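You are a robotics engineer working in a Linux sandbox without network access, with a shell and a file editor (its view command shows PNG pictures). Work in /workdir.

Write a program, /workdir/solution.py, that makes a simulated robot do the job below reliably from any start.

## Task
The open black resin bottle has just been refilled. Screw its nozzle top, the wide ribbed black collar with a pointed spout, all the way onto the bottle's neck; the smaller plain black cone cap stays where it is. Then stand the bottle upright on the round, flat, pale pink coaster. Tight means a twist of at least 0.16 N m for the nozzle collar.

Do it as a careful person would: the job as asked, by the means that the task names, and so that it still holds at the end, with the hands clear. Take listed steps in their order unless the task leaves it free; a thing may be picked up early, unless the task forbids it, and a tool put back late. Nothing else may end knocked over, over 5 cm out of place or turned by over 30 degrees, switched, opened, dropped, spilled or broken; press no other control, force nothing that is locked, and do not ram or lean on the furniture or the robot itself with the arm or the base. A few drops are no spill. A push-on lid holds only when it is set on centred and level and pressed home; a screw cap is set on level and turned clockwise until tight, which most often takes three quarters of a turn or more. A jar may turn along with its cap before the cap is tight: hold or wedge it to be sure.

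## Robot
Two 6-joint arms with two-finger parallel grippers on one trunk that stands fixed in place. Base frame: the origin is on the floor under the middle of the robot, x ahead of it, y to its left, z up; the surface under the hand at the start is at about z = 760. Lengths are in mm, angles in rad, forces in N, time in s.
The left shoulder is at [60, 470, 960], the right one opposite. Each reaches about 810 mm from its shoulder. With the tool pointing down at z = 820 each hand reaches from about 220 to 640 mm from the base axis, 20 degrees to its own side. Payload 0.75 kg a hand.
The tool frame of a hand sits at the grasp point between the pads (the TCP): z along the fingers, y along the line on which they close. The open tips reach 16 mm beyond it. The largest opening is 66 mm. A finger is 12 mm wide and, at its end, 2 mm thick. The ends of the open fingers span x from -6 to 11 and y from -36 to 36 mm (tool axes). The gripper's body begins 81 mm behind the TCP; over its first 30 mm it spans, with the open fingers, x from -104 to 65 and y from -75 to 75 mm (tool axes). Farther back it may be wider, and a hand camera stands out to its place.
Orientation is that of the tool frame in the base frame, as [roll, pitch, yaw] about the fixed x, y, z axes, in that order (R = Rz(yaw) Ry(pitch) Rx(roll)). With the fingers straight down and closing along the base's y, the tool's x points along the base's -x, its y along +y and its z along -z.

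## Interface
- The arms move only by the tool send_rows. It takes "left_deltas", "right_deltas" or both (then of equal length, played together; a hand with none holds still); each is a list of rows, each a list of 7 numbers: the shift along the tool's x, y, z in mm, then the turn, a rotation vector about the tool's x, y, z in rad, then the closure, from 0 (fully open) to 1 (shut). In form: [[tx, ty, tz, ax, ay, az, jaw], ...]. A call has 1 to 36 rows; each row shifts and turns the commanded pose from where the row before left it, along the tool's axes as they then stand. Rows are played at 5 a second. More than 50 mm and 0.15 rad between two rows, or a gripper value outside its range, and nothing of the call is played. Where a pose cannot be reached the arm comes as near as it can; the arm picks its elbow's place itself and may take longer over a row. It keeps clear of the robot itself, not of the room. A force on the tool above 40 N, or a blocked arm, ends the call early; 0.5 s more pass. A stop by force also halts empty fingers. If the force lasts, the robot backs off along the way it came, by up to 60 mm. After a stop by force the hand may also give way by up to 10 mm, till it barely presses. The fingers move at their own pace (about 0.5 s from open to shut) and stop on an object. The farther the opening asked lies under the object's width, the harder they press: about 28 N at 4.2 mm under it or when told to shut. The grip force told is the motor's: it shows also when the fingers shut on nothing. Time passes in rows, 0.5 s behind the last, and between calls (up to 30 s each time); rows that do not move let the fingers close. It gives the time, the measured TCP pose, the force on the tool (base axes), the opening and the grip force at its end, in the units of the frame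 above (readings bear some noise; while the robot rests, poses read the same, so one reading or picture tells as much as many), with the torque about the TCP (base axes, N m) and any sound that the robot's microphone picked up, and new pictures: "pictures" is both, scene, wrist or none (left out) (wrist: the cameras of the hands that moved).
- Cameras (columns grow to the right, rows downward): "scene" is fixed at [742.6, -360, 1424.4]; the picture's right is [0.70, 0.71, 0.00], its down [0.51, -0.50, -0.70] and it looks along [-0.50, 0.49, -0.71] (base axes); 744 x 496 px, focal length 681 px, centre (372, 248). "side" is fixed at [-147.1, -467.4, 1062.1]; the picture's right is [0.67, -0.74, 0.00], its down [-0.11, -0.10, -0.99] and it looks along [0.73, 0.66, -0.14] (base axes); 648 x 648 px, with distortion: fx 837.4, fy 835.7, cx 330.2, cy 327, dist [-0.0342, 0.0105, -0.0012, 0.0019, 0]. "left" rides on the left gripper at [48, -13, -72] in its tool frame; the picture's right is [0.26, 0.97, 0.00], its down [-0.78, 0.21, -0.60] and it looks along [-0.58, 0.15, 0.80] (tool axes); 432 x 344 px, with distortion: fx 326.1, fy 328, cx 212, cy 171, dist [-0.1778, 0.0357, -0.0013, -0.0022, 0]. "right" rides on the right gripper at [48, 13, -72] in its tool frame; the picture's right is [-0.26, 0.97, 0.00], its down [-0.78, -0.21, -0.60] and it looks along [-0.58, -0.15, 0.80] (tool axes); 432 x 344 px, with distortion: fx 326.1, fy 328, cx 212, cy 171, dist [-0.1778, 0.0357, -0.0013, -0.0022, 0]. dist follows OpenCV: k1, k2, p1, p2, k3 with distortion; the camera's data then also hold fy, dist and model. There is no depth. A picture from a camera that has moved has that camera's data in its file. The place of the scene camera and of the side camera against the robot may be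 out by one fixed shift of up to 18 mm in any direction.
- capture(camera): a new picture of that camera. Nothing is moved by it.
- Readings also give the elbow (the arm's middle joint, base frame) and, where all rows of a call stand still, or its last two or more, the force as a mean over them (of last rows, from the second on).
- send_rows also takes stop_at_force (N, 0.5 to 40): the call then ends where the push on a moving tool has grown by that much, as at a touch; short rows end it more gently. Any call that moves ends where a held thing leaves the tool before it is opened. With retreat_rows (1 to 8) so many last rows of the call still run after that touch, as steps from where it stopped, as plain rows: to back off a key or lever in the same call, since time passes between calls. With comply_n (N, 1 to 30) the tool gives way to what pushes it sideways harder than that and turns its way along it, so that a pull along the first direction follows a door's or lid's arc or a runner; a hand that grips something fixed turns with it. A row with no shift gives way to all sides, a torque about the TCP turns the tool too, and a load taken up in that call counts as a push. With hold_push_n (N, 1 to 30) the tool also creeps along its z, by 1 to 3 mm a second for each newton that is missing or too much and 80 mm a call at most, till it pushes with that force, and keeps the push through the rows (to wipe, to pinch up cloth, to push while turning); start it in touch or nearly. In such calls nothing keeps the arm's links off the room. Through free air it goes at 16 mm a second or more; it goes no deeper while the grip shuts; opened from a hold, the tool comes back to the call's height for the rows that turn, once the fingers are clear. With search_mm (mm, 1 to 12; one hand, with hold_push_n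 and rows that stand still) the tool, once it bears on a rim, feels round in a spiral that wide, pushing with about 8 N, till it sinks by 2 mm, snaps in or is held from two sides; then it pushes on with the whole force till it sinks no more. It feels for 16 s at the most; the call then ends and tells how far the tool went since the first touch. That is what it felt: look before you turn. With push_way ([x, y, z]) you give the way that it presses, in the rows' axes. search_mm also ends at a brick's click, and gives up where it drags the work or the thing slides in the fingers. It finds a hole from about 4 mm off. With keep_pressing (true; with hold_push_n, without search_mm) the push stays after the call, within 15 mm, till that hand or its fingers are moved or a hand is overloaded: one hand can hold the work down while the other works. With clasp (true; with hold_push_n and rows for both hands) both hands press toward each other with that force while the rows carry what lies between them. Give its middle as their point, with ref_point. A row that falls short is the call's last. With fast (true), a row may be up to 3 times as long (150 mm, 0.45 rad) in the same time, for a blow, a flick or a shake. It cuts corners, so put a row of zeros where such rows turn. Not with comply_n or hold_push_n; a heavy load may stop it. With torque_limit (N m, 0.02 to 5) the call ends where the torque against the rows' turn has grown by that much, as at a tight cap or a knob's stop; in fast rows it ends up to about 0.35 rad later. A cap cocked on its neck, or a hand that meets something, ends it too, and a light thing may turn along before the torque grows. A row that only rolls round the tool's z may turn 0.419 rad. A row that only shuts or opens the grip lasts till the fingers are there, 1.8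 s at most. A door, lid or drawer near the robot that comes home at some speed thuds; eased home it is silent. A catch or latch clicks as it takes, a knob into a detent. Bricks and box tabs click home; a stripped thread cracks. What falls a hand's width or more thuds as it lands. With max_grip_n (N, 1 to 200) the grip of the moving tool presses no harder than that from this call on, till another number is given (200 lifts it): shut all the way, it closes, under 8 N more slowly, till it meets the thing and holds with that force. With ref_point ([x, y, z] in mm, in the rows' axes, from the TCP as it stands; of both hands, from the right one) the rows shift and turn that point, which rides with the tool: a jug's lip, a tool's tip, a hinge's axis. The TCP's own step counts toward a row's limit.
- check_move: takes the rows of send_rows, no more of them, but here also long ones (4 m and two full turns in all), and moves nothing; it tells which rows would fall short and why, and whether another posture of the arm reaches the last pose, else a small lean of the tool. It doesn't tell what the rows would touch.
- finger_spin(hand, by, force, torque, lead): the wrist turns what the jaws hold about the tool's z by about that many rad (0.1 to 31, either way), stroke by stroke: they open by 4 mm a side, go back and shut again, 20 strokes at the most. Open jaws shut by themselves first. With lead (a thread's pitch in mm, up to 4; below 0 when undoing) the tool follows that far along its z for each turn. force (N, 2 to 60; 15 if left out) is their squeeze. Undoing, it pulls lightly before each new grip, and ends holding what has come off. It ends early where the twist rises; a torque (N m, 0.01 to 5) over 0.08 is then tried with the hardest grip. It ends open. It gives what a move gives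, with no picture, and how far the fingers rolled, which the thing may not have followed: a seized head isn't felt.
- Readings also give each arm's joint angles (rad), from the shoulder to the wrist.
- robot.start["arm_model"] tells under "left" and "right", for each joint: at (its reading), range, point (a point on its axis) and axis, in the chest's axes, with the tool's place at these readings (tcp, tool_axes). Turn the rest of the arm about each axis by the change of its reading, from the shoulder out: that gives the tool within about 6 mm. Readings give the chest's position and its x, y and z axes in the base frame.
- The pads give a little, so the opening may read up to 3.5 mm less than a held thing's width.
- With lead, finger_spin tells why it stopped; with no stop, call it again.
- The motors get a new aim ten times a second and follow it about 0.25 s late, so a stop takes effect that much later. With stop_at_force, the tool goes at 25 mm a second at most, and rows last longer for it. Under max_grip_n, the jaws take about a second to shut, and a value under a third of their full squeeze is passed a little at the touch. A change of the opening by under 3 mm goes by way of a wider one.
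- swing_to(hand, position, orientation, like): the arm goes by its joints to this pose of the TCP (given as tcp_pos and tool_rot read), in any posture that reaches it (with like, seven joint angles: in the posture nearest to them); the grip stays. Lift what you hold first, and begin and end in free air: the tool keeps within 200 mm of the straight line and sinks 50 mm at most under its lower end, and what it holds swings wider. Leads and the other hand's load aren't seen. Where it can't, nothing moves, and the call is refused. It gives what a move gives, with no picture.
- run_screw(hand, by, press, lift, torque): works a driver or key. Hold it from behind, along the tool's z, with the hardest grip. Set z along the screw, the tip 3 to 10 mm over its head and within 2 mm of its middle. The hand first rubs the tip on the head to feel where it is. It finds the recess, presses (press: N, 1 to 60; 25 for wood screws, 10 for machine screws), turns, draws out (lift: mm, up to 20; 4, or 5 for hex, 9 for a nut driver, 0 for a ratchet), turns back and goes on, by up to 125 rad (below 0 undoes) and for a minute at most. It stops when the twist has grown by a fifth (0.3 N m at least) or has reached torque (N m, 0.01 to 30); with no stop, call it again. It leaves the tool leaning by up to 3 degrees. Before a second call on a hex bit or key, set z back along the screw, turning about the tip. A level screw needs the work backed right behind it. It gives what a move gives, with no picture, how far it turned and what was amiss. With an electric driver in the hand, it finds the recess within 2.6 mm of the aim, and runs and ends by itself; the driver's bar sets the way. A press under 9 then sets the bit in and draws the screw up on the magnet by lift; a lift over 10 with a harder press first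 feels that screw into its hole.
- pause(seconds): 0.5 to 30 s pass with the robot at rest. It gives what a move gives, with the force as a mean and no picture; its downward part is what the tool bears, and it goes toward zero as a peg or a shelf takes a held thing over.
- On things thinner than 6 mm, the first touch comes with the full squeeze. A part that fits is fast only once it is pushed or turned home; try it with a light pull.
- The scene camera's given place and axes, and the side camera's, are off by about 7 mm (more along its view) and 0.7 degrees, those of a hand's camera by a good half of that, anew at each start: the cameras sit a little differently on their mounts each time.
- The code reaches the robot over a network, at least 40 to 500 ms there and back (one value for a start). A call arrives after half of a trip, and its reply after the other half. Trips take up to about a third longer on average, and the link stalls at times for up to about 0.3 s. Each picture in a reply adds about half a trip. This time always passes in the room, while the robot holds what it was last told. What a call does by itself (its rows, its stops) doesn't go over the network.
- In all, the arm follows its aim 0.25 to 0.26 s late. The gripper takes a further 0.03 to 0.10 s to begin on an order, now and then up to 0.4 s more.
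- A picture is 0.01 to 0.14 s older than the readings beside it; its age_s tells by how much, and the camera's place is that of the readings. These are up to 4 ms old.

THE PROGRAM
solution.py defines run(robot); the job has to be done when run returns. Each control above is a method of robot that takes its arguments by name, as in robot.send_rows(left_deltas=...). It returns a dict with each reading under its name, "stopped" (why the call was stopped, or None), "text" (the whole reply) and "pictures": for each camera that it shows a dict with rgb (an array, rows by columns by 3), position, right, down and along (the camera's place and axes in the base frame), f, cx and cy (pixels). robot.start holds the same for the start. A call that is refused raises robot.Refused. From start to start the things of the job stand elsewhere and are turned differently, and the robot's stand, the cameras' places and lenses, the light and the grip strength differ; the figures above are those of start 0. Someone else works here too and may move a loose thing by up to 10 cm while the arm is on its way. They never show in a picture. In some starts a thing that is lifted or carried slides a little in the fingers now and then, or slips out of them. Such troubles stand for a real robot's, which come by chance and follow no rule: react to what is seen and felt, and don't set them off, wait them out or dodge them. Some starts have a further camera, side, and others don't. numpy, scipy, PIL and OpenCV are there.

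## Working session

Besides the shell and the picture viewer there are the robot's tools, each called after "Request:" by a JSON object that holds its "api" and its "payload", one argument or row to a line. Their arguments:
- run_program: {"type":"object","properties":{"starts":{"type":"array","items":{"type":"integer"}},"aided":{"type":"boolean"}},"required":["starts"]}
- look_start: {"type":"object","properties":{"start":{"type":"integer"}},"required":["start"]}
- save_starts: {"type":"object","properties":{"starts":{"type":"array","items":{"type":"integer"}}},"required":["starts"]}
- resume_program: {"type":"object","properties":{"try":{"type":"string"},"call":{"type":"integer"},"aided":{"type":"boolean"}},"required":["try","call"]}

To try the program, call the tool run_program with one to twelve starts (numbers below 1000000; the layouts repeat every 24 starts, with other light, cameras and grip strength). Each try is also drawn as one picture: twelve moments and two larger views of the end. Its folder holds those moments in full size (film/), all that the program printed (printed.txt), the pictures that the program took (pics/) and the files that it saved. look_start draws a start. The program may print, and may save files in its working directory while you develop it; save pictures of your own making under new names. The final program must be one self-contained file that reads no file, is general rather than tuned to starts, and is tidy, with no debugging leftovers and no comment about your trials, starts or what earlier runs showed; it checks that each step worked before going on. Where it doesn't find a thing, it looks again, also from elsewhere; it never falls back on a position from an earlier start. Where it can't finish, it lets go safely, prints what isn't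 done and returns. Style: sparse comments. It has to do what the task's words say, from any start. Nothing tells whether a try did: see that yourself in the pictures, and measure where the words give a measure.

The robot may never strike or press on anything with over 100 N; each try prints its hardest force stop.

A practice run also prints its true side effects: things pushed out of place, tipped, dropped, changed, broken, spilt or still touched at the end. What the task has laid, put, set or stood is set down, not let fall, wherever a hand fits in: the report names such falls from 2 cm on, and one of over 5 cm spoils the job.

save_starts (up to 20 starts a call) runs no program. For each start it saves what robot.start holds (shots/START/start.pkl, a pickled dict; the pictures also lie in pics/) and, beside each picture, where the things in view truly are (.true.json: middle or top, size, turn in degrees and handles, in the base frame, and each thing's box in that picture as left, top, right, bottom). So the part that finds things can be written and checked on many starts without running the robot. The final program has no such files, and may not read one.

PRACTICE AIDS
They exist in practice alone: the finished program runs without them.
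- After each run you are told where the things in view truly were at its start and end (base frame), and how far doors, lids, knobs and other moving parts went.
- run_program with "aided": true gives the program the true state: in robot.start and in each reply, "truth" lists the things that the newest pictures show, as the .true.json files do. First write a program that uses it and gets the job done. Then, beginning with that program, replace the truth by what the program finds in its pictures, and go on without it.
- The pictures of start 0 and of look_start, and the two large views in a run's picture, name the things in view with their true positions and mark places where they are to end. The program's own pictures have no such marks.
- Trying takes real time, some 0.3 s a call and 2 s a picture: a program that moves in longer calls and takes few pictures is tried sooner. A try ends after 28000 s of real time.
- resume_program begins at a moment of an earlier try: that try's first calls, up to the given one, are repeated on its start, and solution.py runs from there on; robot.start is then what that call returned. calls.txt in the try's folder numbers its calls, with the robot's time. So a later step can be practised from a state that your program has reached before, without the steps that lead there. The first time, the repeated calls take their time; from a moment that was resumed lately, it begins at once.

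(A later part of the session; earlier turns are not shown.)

Request:
{"api": "run_program", "payload": {
  "starts": [4,11,18,19],
  "aided": true
}}

```text
start 4: the program ran to its end; ended at 228 s after 118 calls; force stops 0; side effects: none; picture: runs/015_start4/film.png
truly, at the start (base frame, mm): resin bottle middle [360.0, -12.0, 811.0], turned 115.0 degrees; resin coaster middle [384.0, 203.0, 763.0], turned -111.0 degrees; nozzle collar middle [450.0, -170.0, 794.0], turned -90.0 degrees; flower earring middle [560.0, -18.0, 769.0], turned -90.0 degrees; round silicone mould middle [558.0, 0.0, 765.0], turned -90.0 degrees; flower earring middle [563.0, 18.0, 769.0], turned -90.0 degrees; agate palette middle [565.0, 82.0, 763.0], turned -90.0 degrees; pointed cap middle [620.0, -165.0, 784.0], turned -90.0 degrees; tweezers middle [620.0, 222.0, 764.0], turned 7.0 degrees; tweezer leaf middle [611.0, 226.0, 764.0], turned to -0.0 degrees (shut 0.0, open 5.0); finished ring middle [615.0, -257.0, 765.0], turned -70.0 degrees; trinket dish middle [615.0, -275.0, 767.0], turned -90.0 degrees; flower dish middle [605.0, 295.0, 767.0], turned -90.0 degrees; finished ring middle [615.0, -292.0, 765.0], turned -10.0 degrees
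truly, at the end (base frame, mm): resin bottle middle [387.0, 195.0, 817.0], turned 128.0 degrees; resin coaster middle [384.0, 203.0, 763.0], turned -111.0 degrees; nozzle collar middle [387.0, 195.0, 888.0], turned 33.0 degrees; flower earring middle [563.0, 18.0, 769.0], turned -90.0 degrees; round silicone mould middle [558.0, 0.0, 765.0], turned -90.0 degrees; flower earring middle [560.0, -18.0, 769.0], turned -90.0 degrees; agate palette middle [565.0, 82.0, 763.0], turned -90.0 degrees; tweezers middle [620.0, 222.0, 764.0], turned 7.0 degrees; flower dish middle [605.0, 295.0, 767.0], turned -90.0 degrees; pink flower case lid middle [599.0, 405.0, 775.0], turned to -0.0 degrees (shut 0.0, open 125.0); pink flower case middle [600.0, 405.0, 767.0], turned -90.0 degrees; pointed cap middle [620.0, -165.0, 784.0], turned -90.0 degrees; white flower case lid middle [594.0, 505.0, 775.0], turned to -0.0 degrees (shut 0.0, open 125.0); white flower case middle [595.0, 505.0, 767.0], turned -90.0 degrees
truly, parts that move: tweezer leaf turns from 0 (shut) to 5 (open) degrees: -0 at the start, -0 to -0 on the way, -0 at the end; pink flower case lid turns from 0 (shut) to 125 (open) degrees: -0 at the start, -0 to -0 on the way, -0 at the end; torch button slides from 0 (shut) to 2 (open) mm: -0 at the start, -0 to -0 on the way, -0 at the end; heat gun switch slides from 0 (shut) to 10 (open) mm: -0 at the start, -0 to -0 on the way, -0 at the end; white flower case lid turns from 0 (shut) to 125 (open) degrees: -0 at the start, -0 to -0 on the way, -0 at the end
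 [789.0, 893.0]
  #94 TRUE nozzle collar [384.0, 200.0, 911.0] 33.0 1 [877.0, 946.0]
  #97 TRUE nozzle collar [384.0, 201.0, 912.0] 33.0 1 [877.0, 946.0]
#98 measure closed bottle [ 2.23  2.09  1.8   2.09 -1.5  -1.72] change [ 0.24  0.28 -0.92 -0.02  0.09 -0.01] [385.47 199.16 789.23] [-0.44  1.19]
  #99 TRUE resin bottle [384.0, 199.0, 842.0] 128.0 1 [789.0, 894.0]
  #99 TRUE nozzle collar [383.0, 201.0, 912.0] 33.0 1 [878.0, 946.0]
  #100 TRUE resin bottle [384.0, 199.0, 842.0] 128.0 2 [790.0, 894.0]
  #100 TRUE nozzle collar [383.0, 201.0, 912.0] 33.0 2 [878.0, 947.0]
  #103 TRUE resin bottle [384.0, 200.0, 842.0] 128.0 2 [790.0, 894.0]
#104 measure closed bottle [ 2.26  2.15  1.49  0.35 -1.3  -1.76] change [-0.35  0.16  0.36 -0.01 -0.02 -0.  ] [385.45 199.66 790.3 ] [-0.53  1.25]
#104 track coaster [385.63 203.51 760.  ] [0.   0.   0.48 0.18 0.55 0.05 0.68 0.13]
#104 choose closed bottle 23 (np.float64(0.061673128140055565), array([ 0.65,  0.32,  2.71,  0.04, -1.28, -0.02]))
  #105 TRUE resin bottle [386.0, 199.0, 830.0] 128.0 1 [778.0, 882.0]
  #105 TRUE nozzle collar [385.0, 200.0, 901.0] 33.0 1 [867.0, 935.0]
  #106 TRUE resin bottle [388.0, 196.0, 822.0] 128.0 2 [770.0, 875.0]
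  #106 TRUE nozzle collar [386.0, 198.0, 893.0] 33.0 2 [858.0, 927.0]
  #107 TRUE resin bottle [387.0, 196.0, 821.0] 128.0 2 [769.0, 873.0]
  #107 TRUE nozzle collar [386.0, 198.0, 892.0] 33.0 2 [857.0, 926.0]
#107    lower [388.8  195.49 769.7 ] [ 6.14 -4.1   4.25  2.21  2.21  6.85]
  #108 TRUE resin bottle [387.0, 196.0, 820.0] 128.0 2 [767.0, 872.0]
  #108 TRUE nozzle collar [386.0, 198.0, 890.0] 33.0 2 [856.0, 925.0]
#108    lower [388.35 195.89 768.48] [ 6.57 -4.62  4.47  3.24 -0.95  6.71]
  #109 TRUE resin bottle [386.0, 196.0, 818.0] 128.0 2 [766.0, 870.0]
  #109 TRUE nozzle collar [386.0, 198.0, 888.0] 33.0 2 [854.0, 923.0]
#109    lower [387.99 196.22 766.43] [ 7.56 -3.54  3.04  5.43 -1.81  6.55]
  #110 TRUE nozzle collar [385.0, 198.0, 888.0] 33.0 2 [854.0, 923.0]
#110    lower [388.03 196.13 766.5 ] [ 8.29 -5.66  2.88  6.76 -7.6   6.51]
  #111 TRUE resin bottle [387.0, 195.0, 817.0] 128.0 0 [766.0, 869.0]
  #111 TRUE nozzle collar [387.0, 195.0, 888.0] 33.0 0 [854.0, 922.0]
#118 track closed bottle [388.18 195.73 766.  ] [0.   0.   0.88 0.04 0.89 0.   0.97 0.  ]
#118 track coaster [385.59 203.39 760.  ] [0.   0.   0.48 0.15 0.55 0.15 0.62 0.07]
#118 off centre 8.092387085883928
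The nozzle top is tight and the bottle stands on the coaster.
calls 118 real 263 cpu 49

start 11: the program ran to its end; ended at 60 s after 19 calls; force stops 0; side effects: none; picture: runs/015_start11/film.png
truly, at the start (base frame, mm): resin bottle middle [474.0, -221.0, 811.0], turned -52.0 degrees; resin coaster middle [374.0, -161.0, 763.0], turned 148.0 degrees; nozzle collar middle [304.0, -403.0, 794.0], turned -135.0 degrees; flower earring middle [489.0, -373.0, 769.0], turned -135.0 degrees; round silicone mould middle [500.0, -359.0, 765.0], turned -135.0 degrees; pointed cap middle [428.0, -520.0, 784.0], turned -135.0 degrees; flower earring middle [516.0, -349.0, 769.0], turned -135.0 degrees; finished ring middle [359.0, -581.0, 765.0], turned -115.0 degrees; agate palette middle [562.0, -306.0, 763.0], turned -135.0 degrees; trinket dish middle [346.0, -594.0, 767.0], turned -135.0 degrees; finished ring middle [334.0, -606.0, 765.0], turned -55.0 degrees; mixing cup middle [449.0, -640.0, 780.0], turned -135.0 degrees; torch button middle [238.0, -641.0, 773.0], slid to -0.0 (shut 0.0, open 2.0); curing torch middle [272.0, -675.0, 773.0], turned -45.0 degrees; mixing cup middle [431.0, -700.0, 780.0], turned -135.0 degrees; tweezers middle [702.0, -246.0, 764.0], turned -38.0 degrees
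truly, at the end (base frame, mm): resin bottle middle [474.0, -221.0, 811.0], turned -52.0 degrees; resin coaster middle [374.0, -161.0, 763.0], turned 148.0 degrees; nozzle collar middle [304.0, -403.0, 794.0], turned -135.0 degrees; flower earring middle [489.0, -373.0, 769.0], turned -135.0 degrees; round silicone mould middle [500.0, -359.0, 765.0], turned -135.0 degrees; flower earring middle [516.0, -349.0, 769.0], turned -135.0 degrees; agate palette middle [562.0, -306.0, 763.0], turned -135.0 degrees; pointed cap middle [428.0, -520.0, 784.0], turned -135.0 degrees; tweezers middle [702.0, -246.0, 764.0], turned -38.0 degrees; tweezer leaf middle [698.0, -237.0, 764.0], turned to -0.0 degrees (shut 0.0, open 5.0)
truly, parts that move: torch button slides from 0 (shut) to 2 (open) mm: -0 at the start, -0 to -0 on the way, -0 at the end; tweezer leaf turns from 0 (shut) to 5 (open) degrees: -0 at the start, -0 to -0 on the way, -0 at the end; pink flower case lid turns from 0 (shut) to 125 (open) degrees: -0 at the start, -0 to -0 on the way, -0 at the end
  #1 TRUE resin bottle [474.0, -221.0, 811.0] -52.0 0 [760.0, 863.0]
  #1 TRUE resin coaster [374.0, -161.0, 763.0] 148.0 0 [760.0, 766.0]
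  #1 TRUE nozzle collar [304.0, -403.0, 794.0] -135.0 0 [760.0, 828.0]
#18 ties [7, 7]
#18 search bottle 5.912962717333538 (array([ 479.32, -218.08,  760.  ]), array([-0., -0.,  1.]), array([0.9 , 0.05, 0.42, 0.26, 0.26, 0.11, 0.44, 0.01]))
#18 search nozzle top 3.373962203203398 (array([ 309.42, -400.51,  760.  ]), array([-0.,  0.,  1.]), array([0.72, 0.02, 0.  , 0.  , 0.  , 0.  , 0.  , 0.  ]))
#18 search coaster 3.883333333333333 (array([ 378.51, -158.61,  760.  ]), array([-0., -0.,  1.]), array([0.95, 0.  , 0.53, 0.32, 0.05, 0.08, 0.57, 0.  ]))
  REFUSED swing_to it found no way there; nothing moved
Traceback (most recent call last):
  File "solution.py", line 1151, in run
    try: _run(_L)
         ~~~~^^^^
  File "solution.py", line 1113, in run
    Job(robot).work()
    ~~~~~~~~~~~~~~~^^
  File "solution.py", line 1103, in work
    self.hold_bottle()
    ~~~~~~~~~~~~~~~~^^
  File "solution.py", line 949, in hold_bottle
    bench.watch(bench.other(arm), place)
    ~~~~~~~~~~~^^^^^^^^^^^^^^^^^^^^^^^^^
  File "solution.py", line 735, in watch
    return self.rig.travel(arm, q)
           ~~~~~~~~~~~~~~~^^^^^^^^
  File "solution.py", line 658, in travel
    self.swing(arm, path[0] - 0.02 * SHOULDER)
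    ~~~~~~~~~~^^^^^^^^^^^^^^^^^^^^^^^^^^^^^^^^
  File "solution.py", line 635, in swing
    reply = self.take(self.robot.swing_to(
                      ~~~~~~~~~~~~~~~~~~~^
  File "solution.py", line 1134, in call
    else: r = getattr(s.r, name)(**k)
              ~~~~~~~~~~~~~~~~~~^^^^^
Refused: it found no way there; nothing moved

calls 19 real 98 cpu 30

start 18: the program ran to its end; ended at 294 s after 150 calls; force stops 0; side effects: none; picture: runs/015_start18/film.png
truly, at the start (base frame, mm): resin bottle middle [382.0, -126.0, 811.0], turned 167.0 degrees; resin coaster middle [401.0, 182.0, 763.0], turned 125.0 degrees; nozzle collar middle [450.0, -120.0, 794.0], turned -90.0 degrees; flower earring middle [562.0, 68.0, 769.0], turned -90.0 degrees; round silicone mould middle [557.0, 50.0, 765.0], turned -90.0 degrees; flower earring middle [559.0, 32.0, 769.0], turned -90.0 degrees; agate palette middle [564.0, 131.0, 763.0], turned -90.0 degrees; pointed cap middle [620.0, -115.0, 784.0], turned -90.0 degrees; finished ring middle [615.0, -207.0, 765.0], turned -70.0 degrees; torch button middle [572.0, -335.0, 773.0], slid to -0.0 (shut 0.0, open 2.0); trinket dish middle [615.0, -225.0, 767.0], turned -90.0 degrees; finished ring middle [614.0, -242.0, 765.0], turned -10.0 degrees; tweezers middle [620.0, 272.0, 764.0], turned 7.0 degrees; tweezer leaf middle [611.0, 276.0, 764.0], turned to -0.0 degrees (shut 0.0, open 5.0); curing torch middle [620.0, -335.0, 773.0], turned 0.0 degrees
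truly, at the end (base frame, mm): resin bottle middle [401.0, 169.0, 817.0], turned -177.0 degrees; resin coaster middle [401.0, 182.0, 763.0], turned 125.0 degrees; nozzle collar middle [401.0, 169.0, 888.0], turned 137.0 degrees; agate palette middle [564.0, 131.0, 763.0], turned -90.0 degrees; flower earring middle [562.0, 68.0, 769.0], turned -90.0 degrees; round silicone mould middle [557.0, 50.0, 765.0], turned -90.0 degrees; flower earring middle [559.0, 32.0, 769.0], turned -90.0 degrees; tweezers middle [620.0, 272.0, 764.0], turned 7.0 degrees; tweezer leaf middle [611.0, 276.0, 764.0], turned to -0.0 degrees (shut 0.0, open 5.0); flower dish middle [605.0, 345.0, 767.0], turned -90.0 degrees; pressed sprig middle [588.0, 456.0, 763.0], turned -84.0 degrees; pink flower case lid middle [599.0, 455.0, 775.0], turned to -0.0 degrees (shut 0.0, open 125.0); pink flower case middle [600.0, 455.0, 767.0], turned -90.0 degrees; pressed sprig middle [611.0, 454.0, 763.0], turned 96.0 degrees; finished ring middle [615.0, -207.0, 765.0], turned -70.0 degrees
truly, parts that move: torch button slides from 0 (shut) to 2 (open) mm: -0 at the start, -0 to -0 on the way, -0 at the end; tweezer leaf turns from 0 (shut) to 5 (open) degrees: -0 at the start, -0 to -0 on the way, -0 at the end; pink flower case lid turns from 0 (shut) to 125 (open) degrees: -0 at the start, -0 to -0 on the way, -0 at the end; white flower case lid turns from 0 (shut) to 125 (open) degrees: -0 at the start, -0 to -0 on the way, -0 at the end
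UE nozzle collar [401.0, 179.0, 911.0] 137.0 2 [876.0, 946.0]
#130 measure closed bottle [ 2.3   2.17 -0.53  2.08 -1.77 -1.64] change [-0.33  0.83 -0.39 -0.06  0.    0.31] [401.32 171.76 788.99] [-0.61  1.53]
  #131 TRUE resin bottle [402.0, 177.0, 841.0] -177.0 2 [789.0, 893.0]
  #131 TRUE nozzle collar [401.0, 179.0, 912.0] 137.0 2 [877.0, 946.0]
  #132 TRUE resin bottle [402.0, 177.0, 841.0] -177.0 2 [789.0, 894.0]
  #134 TRUE nozzle collar [401.0, 179.0, 912.0] 137.0 2 [877.0, 947.0]
  #135 TRUE resin bottle [402.0, 177.0, 842.0] -177.0 2 [789.0, 894.0]
  #136 TRUE nozzle collar [401.0, 180.0, 912.0] 137.0 2 [878.0, 947.0]
#136 measure closed bottle [ 2.48  2.43 -1.32  1.88 -1.63 -1.62] change [-0.02 -0.22  0.33 -0.   -0.09 -0.1 ] [401.13 172.26 790.04] [-0.68  1.73]
#136 track coaster [400.04 177.87 760.  ] [0.   0.   0.68 0.1  0.77 0.1  0.77 0.03]
#136 choose closed bottle 23 (np.float64(0.06420581374664189), array([ 0.74,  0.34,  2.63, -0.05, -1.25, -0.03]))
  #137 TRUE resin bottle [401.0, 177.0, 830.0] -177.0 2 [778.0, 883.0]
  #137 TRUE nozzle collar [401.0, 179.0, 901.0] 137.0 2 [866.0, 935.0]
  #138 TRUE resin bottle [401.0, 172.0, 823.0] -177.0 3 [770.0, 875.0]
  #138 TRUE nozzle collar [401.0, 175.0, 893.0] 137.0 3 [858.0, 928.0]
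  #139 TRUE resin bottle [401.0, 172.0, 821.0] -177.0 3 [768.0, 873.0]
  #139 TRUE nozzle collar [401.0, 175.0, 891.0] 137.0 3 [856.0, 926.0]
#139    lower [400.56 166.13 769.55] [12.41 -0.65 -0.02 10.39  0.5  15.93]
  #140 TRUE resin bottle [401.0, 172.0, 819.0] -177.0 3 [767.0, 872.0]
  #140 TRUE nozzle collar [401.0, 175.0, 890.0] 137.0 3 [855.0, 925.0]
#140    lower [400.22 166.33 768.1 ] [13.07 -0.72 -0.74 11.44 -1.38 15.7 ]
  #141 TRUE resin bottle [401.0, 172.0, 818.0] -177.0 3 [766.0, 871.0]
  #141 TRUE nozzle collar [401.0, 175.0, 889.0] 137.0 3 [854.0, 924.0]
#141    lower [399.79 166.53 767.03] [13.31 -2.28 -0.75 10.95 -2.59 14.61]
  #142 TRUE nozzle collar [401.0, 175.0, 889.0] 137.0 3 [854.0, 923.0]
#142    lower [399.86 166.47 766.87] [13.33 -6.07 -1.29 10.97 -2.72 14.55]
  #143 TRUE resin bottle [401.0, 169.0, 817.0] -177.0 0 [766.0, 869.0]
  #143 TRUE nozzle collar [401.0, 169.0, 888.0] 137.0 0 [854.0, 922.0]
#150 track closed bottle [399.81 166.24 766.  ] [0.   0.   0.87 0.04 0.95 0.   0.92 0.03]
#150 track coaster [400.02 177.74 760.  ] [0.   0.   0.63 0.05 0.75 0.05 0.8  0.03]
#150 off centre 11.498858286698342
The nozzle top is tight and the bottle stands on the coaster.
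calls 150 real 329 cpu 57

start 19: the program ran to its end; ended at 314 s after 150 calls; force stops 0; side effects: none; picture: runs/015_start19/film.png
truly, at the start (base frame, mm): resin bottle middle [404.0, -171.0, 811.0], turned 141.0 degrees; resin coaster middle [419.0, 165.0, 763.0], turned -37.0 degrees; nozzle collar middle [500.0, -170.0, 794.0], turned -90.0 degrees; flower earring middle [597.0, 18.0, 769.0], turned -90.0 degrees; round silicone mould middle [592.0, 0.0, 765.0], turned -90.0 degrees; flower earring middle [594.0, -18.0, 769.0], turned -90.0 degrees; agate palette middle [599.0, 81.0, 763.0], turned -90.0 degrees; torch button middle [622.0, -385.0, 773.0], slid to -0.0 (shut 0.0, open 2.0)
truly, at the end (base frame, mm): resin bottle middle [421.0, 153.0, 817.0], turned 156.0 degrees; resin coaster middle [419.0, 165.0, 763.0], turned -37.0 degrees; nozzle collar middle [421.0, 153.0, 888.0], turned 17.0 degrees; agate palette middle [599.0, 81.0, 763.0], turned -90.0 degrees; flower earring middle [597.0, 18.0, 769.0], turned -90.0 degrees; round silicone mould middle [592.0, 0.0, 765.0], turned -90.0 degrees; flower earring middle [594.0, -18.0, 769.0], turned -90.0 degrees; tweezers middle [670.0, 222.0, 764.0], turned 7.0 degrees; tweezer leaf middle [661.0, 226.0, 764.0], turned to -0.0 degrees (shut 0.0, open 5.0); flower dish middle [655.0, 295.0, 767.0], turned -90.0 degrees; pressed sprig middle [638.0, 406.0, 763.0], turned -84.0 degrees; pink flower case lid middle [649.0, 405.0, 775.0], turned to -0.0 degrees (shut 0.0, open 125.0); pink flower case middle [650.0, 405.0, 767.0], turned -90.0 degrees
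truly, parts that move: torch button slides from 0 (shut) to 2 (open) mm: -0 at the start, -0 to -0 on the way, -0 at the end; pink flower case lid turns from 0 (shut) to 125 (open) degrees: -0 at the start, -0 to -0 on the way, -0 at the end; tweezer leaf turns from 0 (shut) to 5 (open) degrees: -0 at the start, -0 to -0 on the way, -0 at the end; white flower case lid turns from 0 (shut) to 125 (open) degrees: -0 at the start, -0 to -0 on the way, -0 at the end
ar [419.0, 160.0, 914.0] 18.0 2 [880.0, 949.0]
  #133 TRUE resin bottle [420.0, 158.0, 844.0] 157.0 2 [792.0, 897.0]
  #133 TRUE nozzle collar [419.0, 160.0, 915.0] 18.0 2 [880.0, 949.0]
#134 measure closed bottle [ 1.6   1.48  1.13  1.56 -1.13 -1.72] change [ 0.7  -0.33  0.79  0.04 -0.26 -0.06] [418.38 158.39 792.23] [-0.87  1.59]
#134 track coaster [416.4  165.95 760.  ] [0.   0.   0.63 0.15 0.73 0.07 0.83 0.  ]
#134 choose closed bottle 21 (np.float64(0.024211540602386096), array([ 0.69,  0.37,  2.54,  0.01, -1.2 , -0.02]))
  #135 TRUE resin bottle [419.0, 160.0, 832.0] 157.0 1 [780.0, 884.0]
  #135 TRUE nozzle collar [419.0, 161.0, 903.0] 18.0 1 [868.0, 937.0]
  #136 TRUE resin bottle [422.0, 155.0, 825.0] 157.0 2 [772.0, 878.0]
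  #136 TRUE nozzle collar [421.0, 157.0, 896.0] 17.0 2 [861.0, 930.0]
  #137 TRUE resin bottle [422.0, 155.0, 823.0] 157.0 2 [771.0, 876.0]
  #137 TRUE nozzle collar [421.0, 157.0, 894.0] 17.0 2 [859.0, 929.0]
#137    lower [420.61 154.57 771.82] [ 1.48 -0.93 -1.17 -5.14 -2.72 10.37]
  #138 TRUE resin bottle [421.0, 154.0, 821.0] 156.0 2 [768.0, 873.0]
  #138 TRUE nozzle collar [419.0, 156.0, 891.0] 17.0 2 [857.0, 926.0]
#138    lower [418.83 153.8  769.06] [  1.64  -0.34  -2.2  -13.81   0.47  10.75]
  #139 TRUE resin bottle [421.0, 154.0, 820.0] 156.0 2 [767.0, 873.0]
  #139 TRUE nozzle collar [419.0, 156.0, 891.0] 17.0 2 [856.0, 925.0]
#139    lower [418.73 154.26 768.25] [  2.1   -0.82  -1.89 -11.14  -4.76  10.79]
  #140 TRUE resin bottle [420.0, 154.0, 819.0] 156.0 2 [767.0, 872.0]
  #140 TRUE nozzle collar [419.0, 156.0, 890.0] 17.0 2 [855.0, 924.0]
#140    lower [418.73 154.3  767.45] [  1.67  -4.14  -3.   -12.07  -1.74  10.89]
  #141 TRUE resin bottle [420.0, 154.0, 818.0] 156.0 2 [766.0, 870.0]
  #141 TRUE nozzle collar [419.0, 156.0, 889.0] 17.0 2 [854.0, 923.0]
#141    lower [418.25 154.67 766.31] [  1.75  -5.89  -2.48 -12.02  -2.69  10.92]
  #142 TRUE nozzle collar [419.0, 157.0, 888.0] 17.0 2 [854.0, 923.0]
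#142    lower [418.32 154.61 766.37] [  1.71  -7.44  -2.62 -12.05  -9.17  10.84]
  #143 TRUE resin bottle [421.0, 153.0, 817.0] 156.0 0 [766.0, 869.0]
  #143 TRUE nozzle collar [421.0, 153.0, 888.0] 17.0 0 [854.0, 922.0]
#150 track closed bottle [418.48 154.37 766.  ] [0.   0.   0.83 0.01 0.9  0.06 0.23 0.04]
#150 track coaster [416.37 166.   760.  ] [0.   0.   0.58 0.07 0.7  0.08 0.72 0.08]
#150 off centre 11.824183563247782
The nozzle top is tight and the bottle stands on the coaster.
calls 150 real 343 cpu 59
```

```bash
cd /workdir; for r in 4 18 19; do echo == $r; grep -E "seat|screw|TIGHT|stopped|closed n" runs/015_start$r/printed.txt | cut -c1-175; done
```

```text
== 4
#42 closed nozzle top 27.6 33.2
#52 seat [ 0.06 -0.55  0.51] [0.43 0.75] [-1.38  3.61 -9.99 -1.76 13.56 -2.42]
#59    screw -2.67 0.01 0.04 65.8 [ -0.39   0.01 114.45] [-1.7   9.59  2.63 -2.02 -2.07 -0.3 ]
#60    screw -2.63 0.07 0.06 65.8 [ -0.35   0.09 114.26] [-1.4   9.51  3.35 -2.67 -2.51 -6.51]
#61    screw -2.59 0.01 0.1 65.8 [  0.39   0.76 112.84] [-0.29 13.04  1.53 -2.08  1.58  0.38]
#63    screw -2.54 0.06 -0.05 26.9 [ -0.03   0.61 112.85] [-0.   13.59  0.83 -5.08  1.17 -5.66]
#64    screw -2.49 0.05 -0.03 26.9 [ -0.03   0.52 112.87] [-0.05 13.65  0.53 -4.97  1.05 -1.66]
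#66    screw 2.80 0.06 -0.08 26.9 [ -0.89   0.08 109.37] [-1.1  15.07 -1.86 -5.    0.33 -1.13]
#74    screw -2.67 0.03 0.01 65.8 [  0.92   1.38 110.29] [ 0.28 12.87  1.97 -0.67 -4.23 -3.71]
#75    screw -2.63 0.05 0.03 65.8 [  0.87   2.6  108.94] [-0.03 16.29  0.16 -0.08  2.62 -2.27]
#76    screw -2.59 -0.01 0.02 65.8 [  0.79   2.45 108.96] [ 0.3  16.02  0.51 -1.06  1.8  -4.73]
#78    screw -2.54 0.04 0.01 27.6 [  0.94   2.3  108.88] [ 0.09 16.3   0.16  0.08  1.35 -6.05]
#79    screw -2.49 0.12 -0.02 27.6 [  1.01   2.3  108.88] [ 0.09 16.96 -1.17  0.81  3.02 -4.59]
  #80 send_rows 181.5 {'stopped': 'stopped in row 33 (right hand): the torque grew by the amount asked; the commanded pose is now the measured one', 'stopped in row 33 (right 
#80    screw 1.46 -0.34 0.21 27.6 [ -2.75  -1.45 106.57] [0. 0. 0. 0. 0. 0.]
#81    screw 1.46 0.26 -0.14 27.6 [ -2.72  -1.46 106.49] [  0.21  -0.49   0.5    0.04   0.38 -43.64]
#82    screw 1.51 0.31 -0.28 27.6 [ -3.19  -1.22 106.54] [ -0.11  -0.24  -0.32  -1.36   2.46 -48.52]
#83    screw 1.56 0.35 -0.31 27.6 [ -3.26  -1.11 106.58] [  0.28  -0.42   0.21  -2.95   1.24 -48.96]
#83 TIGHT after 1.52 turns [np.float64(0.24000000000000002), np.float64(0.29), np.float64(0.32999999999999996)] [0.01, 0.07, 0.01, 0.03, 0.05, -0.01]
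== 18
#73 closed nozzle top 27.0 21.3
#84 seat [ 0.79 -0.53  0.66] [0.08 1.18] [ -0.24 -11.49  -0.17   2.39   4.3   -3.4 ]
#90    screw -2.58 0.02 0.0 65.8 [  1.1    1.01 114.78] [-2.46  3.45 -1.85  1.64  1.25 -4.93]
#91    screw -2.54 0.03 0.0 65.8 [  1.49   1.27 114.4 ] [-1.44  3.4  -0.46  1.25  0.23 -4.84]
#92    screw -2.50 0.02 0.0 65.8 [  1.88   1.53 114.01] [-0.7   3.7   0.41  1.57 -0.04 -4.57]
#94    screw -2.46 0.08 0.0 27.9 [  1.8    1.82 113.29] [ -0.81   5.57  -0.07   1.8    1.96 -13.24]
#95    screw -2.40 0.12 0.03 27.9 [  1.84   1.71 113.21] [ -0.22   5.54   0.13   0.61   1.06 -10.23]
#97    screw 2.80 0.02 -0.08 27.9 [  0.21   1.32 110.24] [-1.48  4.92  0.31 -2.51  0.78 -7.67]
#105    screw -2.59 0.01 0.01 66.0 [  0.81   1.6  109.77] [ -2.18   7.76  -1.83   1.65   1.45 -12.18]
#106    screw -2.54 0.06 0.05 66.0 [  0.86   2.49 108.26] [-2.05 10.63 -1.02  1.64  3.22 -8.06]
#107    screw -2.51 0.09 -0.02 66.0 [  0.92   2.16 108.16] [ -2.16  11.29  -1.48   2.25   2.01 -13.77]
#109    screw -2.45 0.12 -0.1 26.9 [  1.95   1.57 107.97] [ 0.33 11.63 -1.04  3.31 -0.5  -9.44]
#110    screw -2.40 0.01 -0.05 26.9 [  2.04   1.47 107.87] [ 1.19 11.42 -0.45  1.8  -1.69 -4.31]
  #111 send_rows 236.6 {'stopped': 'stopped in row 33 (right hand): the torque grew by the amount asked; the commanded pose is now the measured one', 'stopped in row 33 (right
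#111    screw 1.51 -0.27 0.24 26.9 [ -1.45  -0.81 105.48] [0. 0. 0. 0. 0. 0.]
#112    screw 1.52 0.28 -0.21 26.9 [ -1.39  -0.79 105.5 ] [  1.18   0.03  -0.28  -2.91   0.32 -40.18]
#113    screw 1.57 0.37 -0.21 26.9 [ -1.33  -0.66 105.32] [  2.49  -0.18   0.25  -5.33   0.51 -37.55]
#114    screw 1.61 0.4 -0.29 26.9 [ -1.38  -0.62 105.29] [  1.66  -0.54   0.85  -3.52   0.3  -46.97]
#114 TIGHT after 1.50 turns [np.float64(0.255), np.float64(0.345), np.float64(0.375)] [0.02, 0.03, 0.02, 0.01, 0.06, 0.09]
== 19
#72 closed nozzle top 26.6 32.9
#83 seat [0.56 0.23 0.84] [0.21 1.29] [ -2.51 -11.15   1.41   0.29   4.01  -1.43]
#89    screw -2.65 0.1 0.03 65.6 [  1.29   0.54 113.97] [-1.12  2.27  1.82  2.72 -3.63 -8.03]
#90    screw -2.61 0.02 0.0 65.6 [  1.3    2.07 111.48] [-1.44  5.17  5.79  3.7  -3.4  -4.81]
#91    screw -2.57 0.01 0.04 65.6 [  1.39   2.28 111.18] [ -1.54   5.51   6.19   4.43  -3.19 -10.12]
#93    screw -2.52 0.07 0.01 27.6 [  1.53   2.31 110.97] [-0.96  6.19  5.69  3.64 -2.54 -9.21]
#94    screw -2.47 0.09 0.04 27.6 [  1.71   2.24 110.95] [ -0.65   6.66   4.82   3.81  -1.73 -11.62]
#96    screw 2.80 0.12 -0.03 27.6 [ -0.85   1.54 107.75] [-1.92  4.99  5.83 -3.66 -4.32 -7.27]
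#104    screw -2.64 -0.01 0.04 65.6 [  0.8    0.13 110.67] [ -0.88   4.7    3.41  -0.65 -10.53  -2.58]
#105    screw -2.60 0.0 0.02 65.6 [  0.81   0.57 110.26] [-1.24  5.02  4.26  0.35 -9.82  2.2 ]
#106    screw -2.56 0.03 0.03 65.6 [  0.58   1.66 109.67] [-1.59  6.26  4.22 -0.03 -4.89 -3.39]
#108    screw -2.52 0.06 0.04 27.2 [  1.33   1.5  109.12] [-0.22  6.72  5.8   1.04 -6.76 -6.82]
#109    screw -2.46 0.09 0.03 27.2 [  1.49   1.51 109.12] [ 0.28  6.6   5.88  0.55 -6.95 -4.86]
  #110 send_rows 248.5 {'stopped': 'stopped in row 32 (right hand): the torque grew by the amount asked; the commanded pose is now the measured one', 'stopped in row 32 (right
#110    screw 1.35 -0.4 0.21 27.2 [ -2.75  -1.47 106.8 ] [0. 0. 0. 0. 0. 0.]
#111    screw 1.36 0.16 -0.08 27.2 [ -2.64  -1.35 106.89] [  0.88  -0.33   0.12  -2.12  -0.1  -44.  ]
#112    screw 1.40 0.37 -0.21 27.2 [ -2.74  -1.4  106.78] [  1.05  -0.2   -0.19  -3.14   0.06 -56.91]
#113    screw 1.44 0.4 -0.28 27.2 [ -2.84  -1.28 106.71] [  0.66  -0.81   1.07  -2.54  -1.39 -57.43]
#113 TIGHT after 1.49 turns [np.float64(0.14500000000000002), np.float64(0.355), np.float64(0.385)] [0.1, 0.02, 0.01, -0.01, 0.0, 0.03]
```

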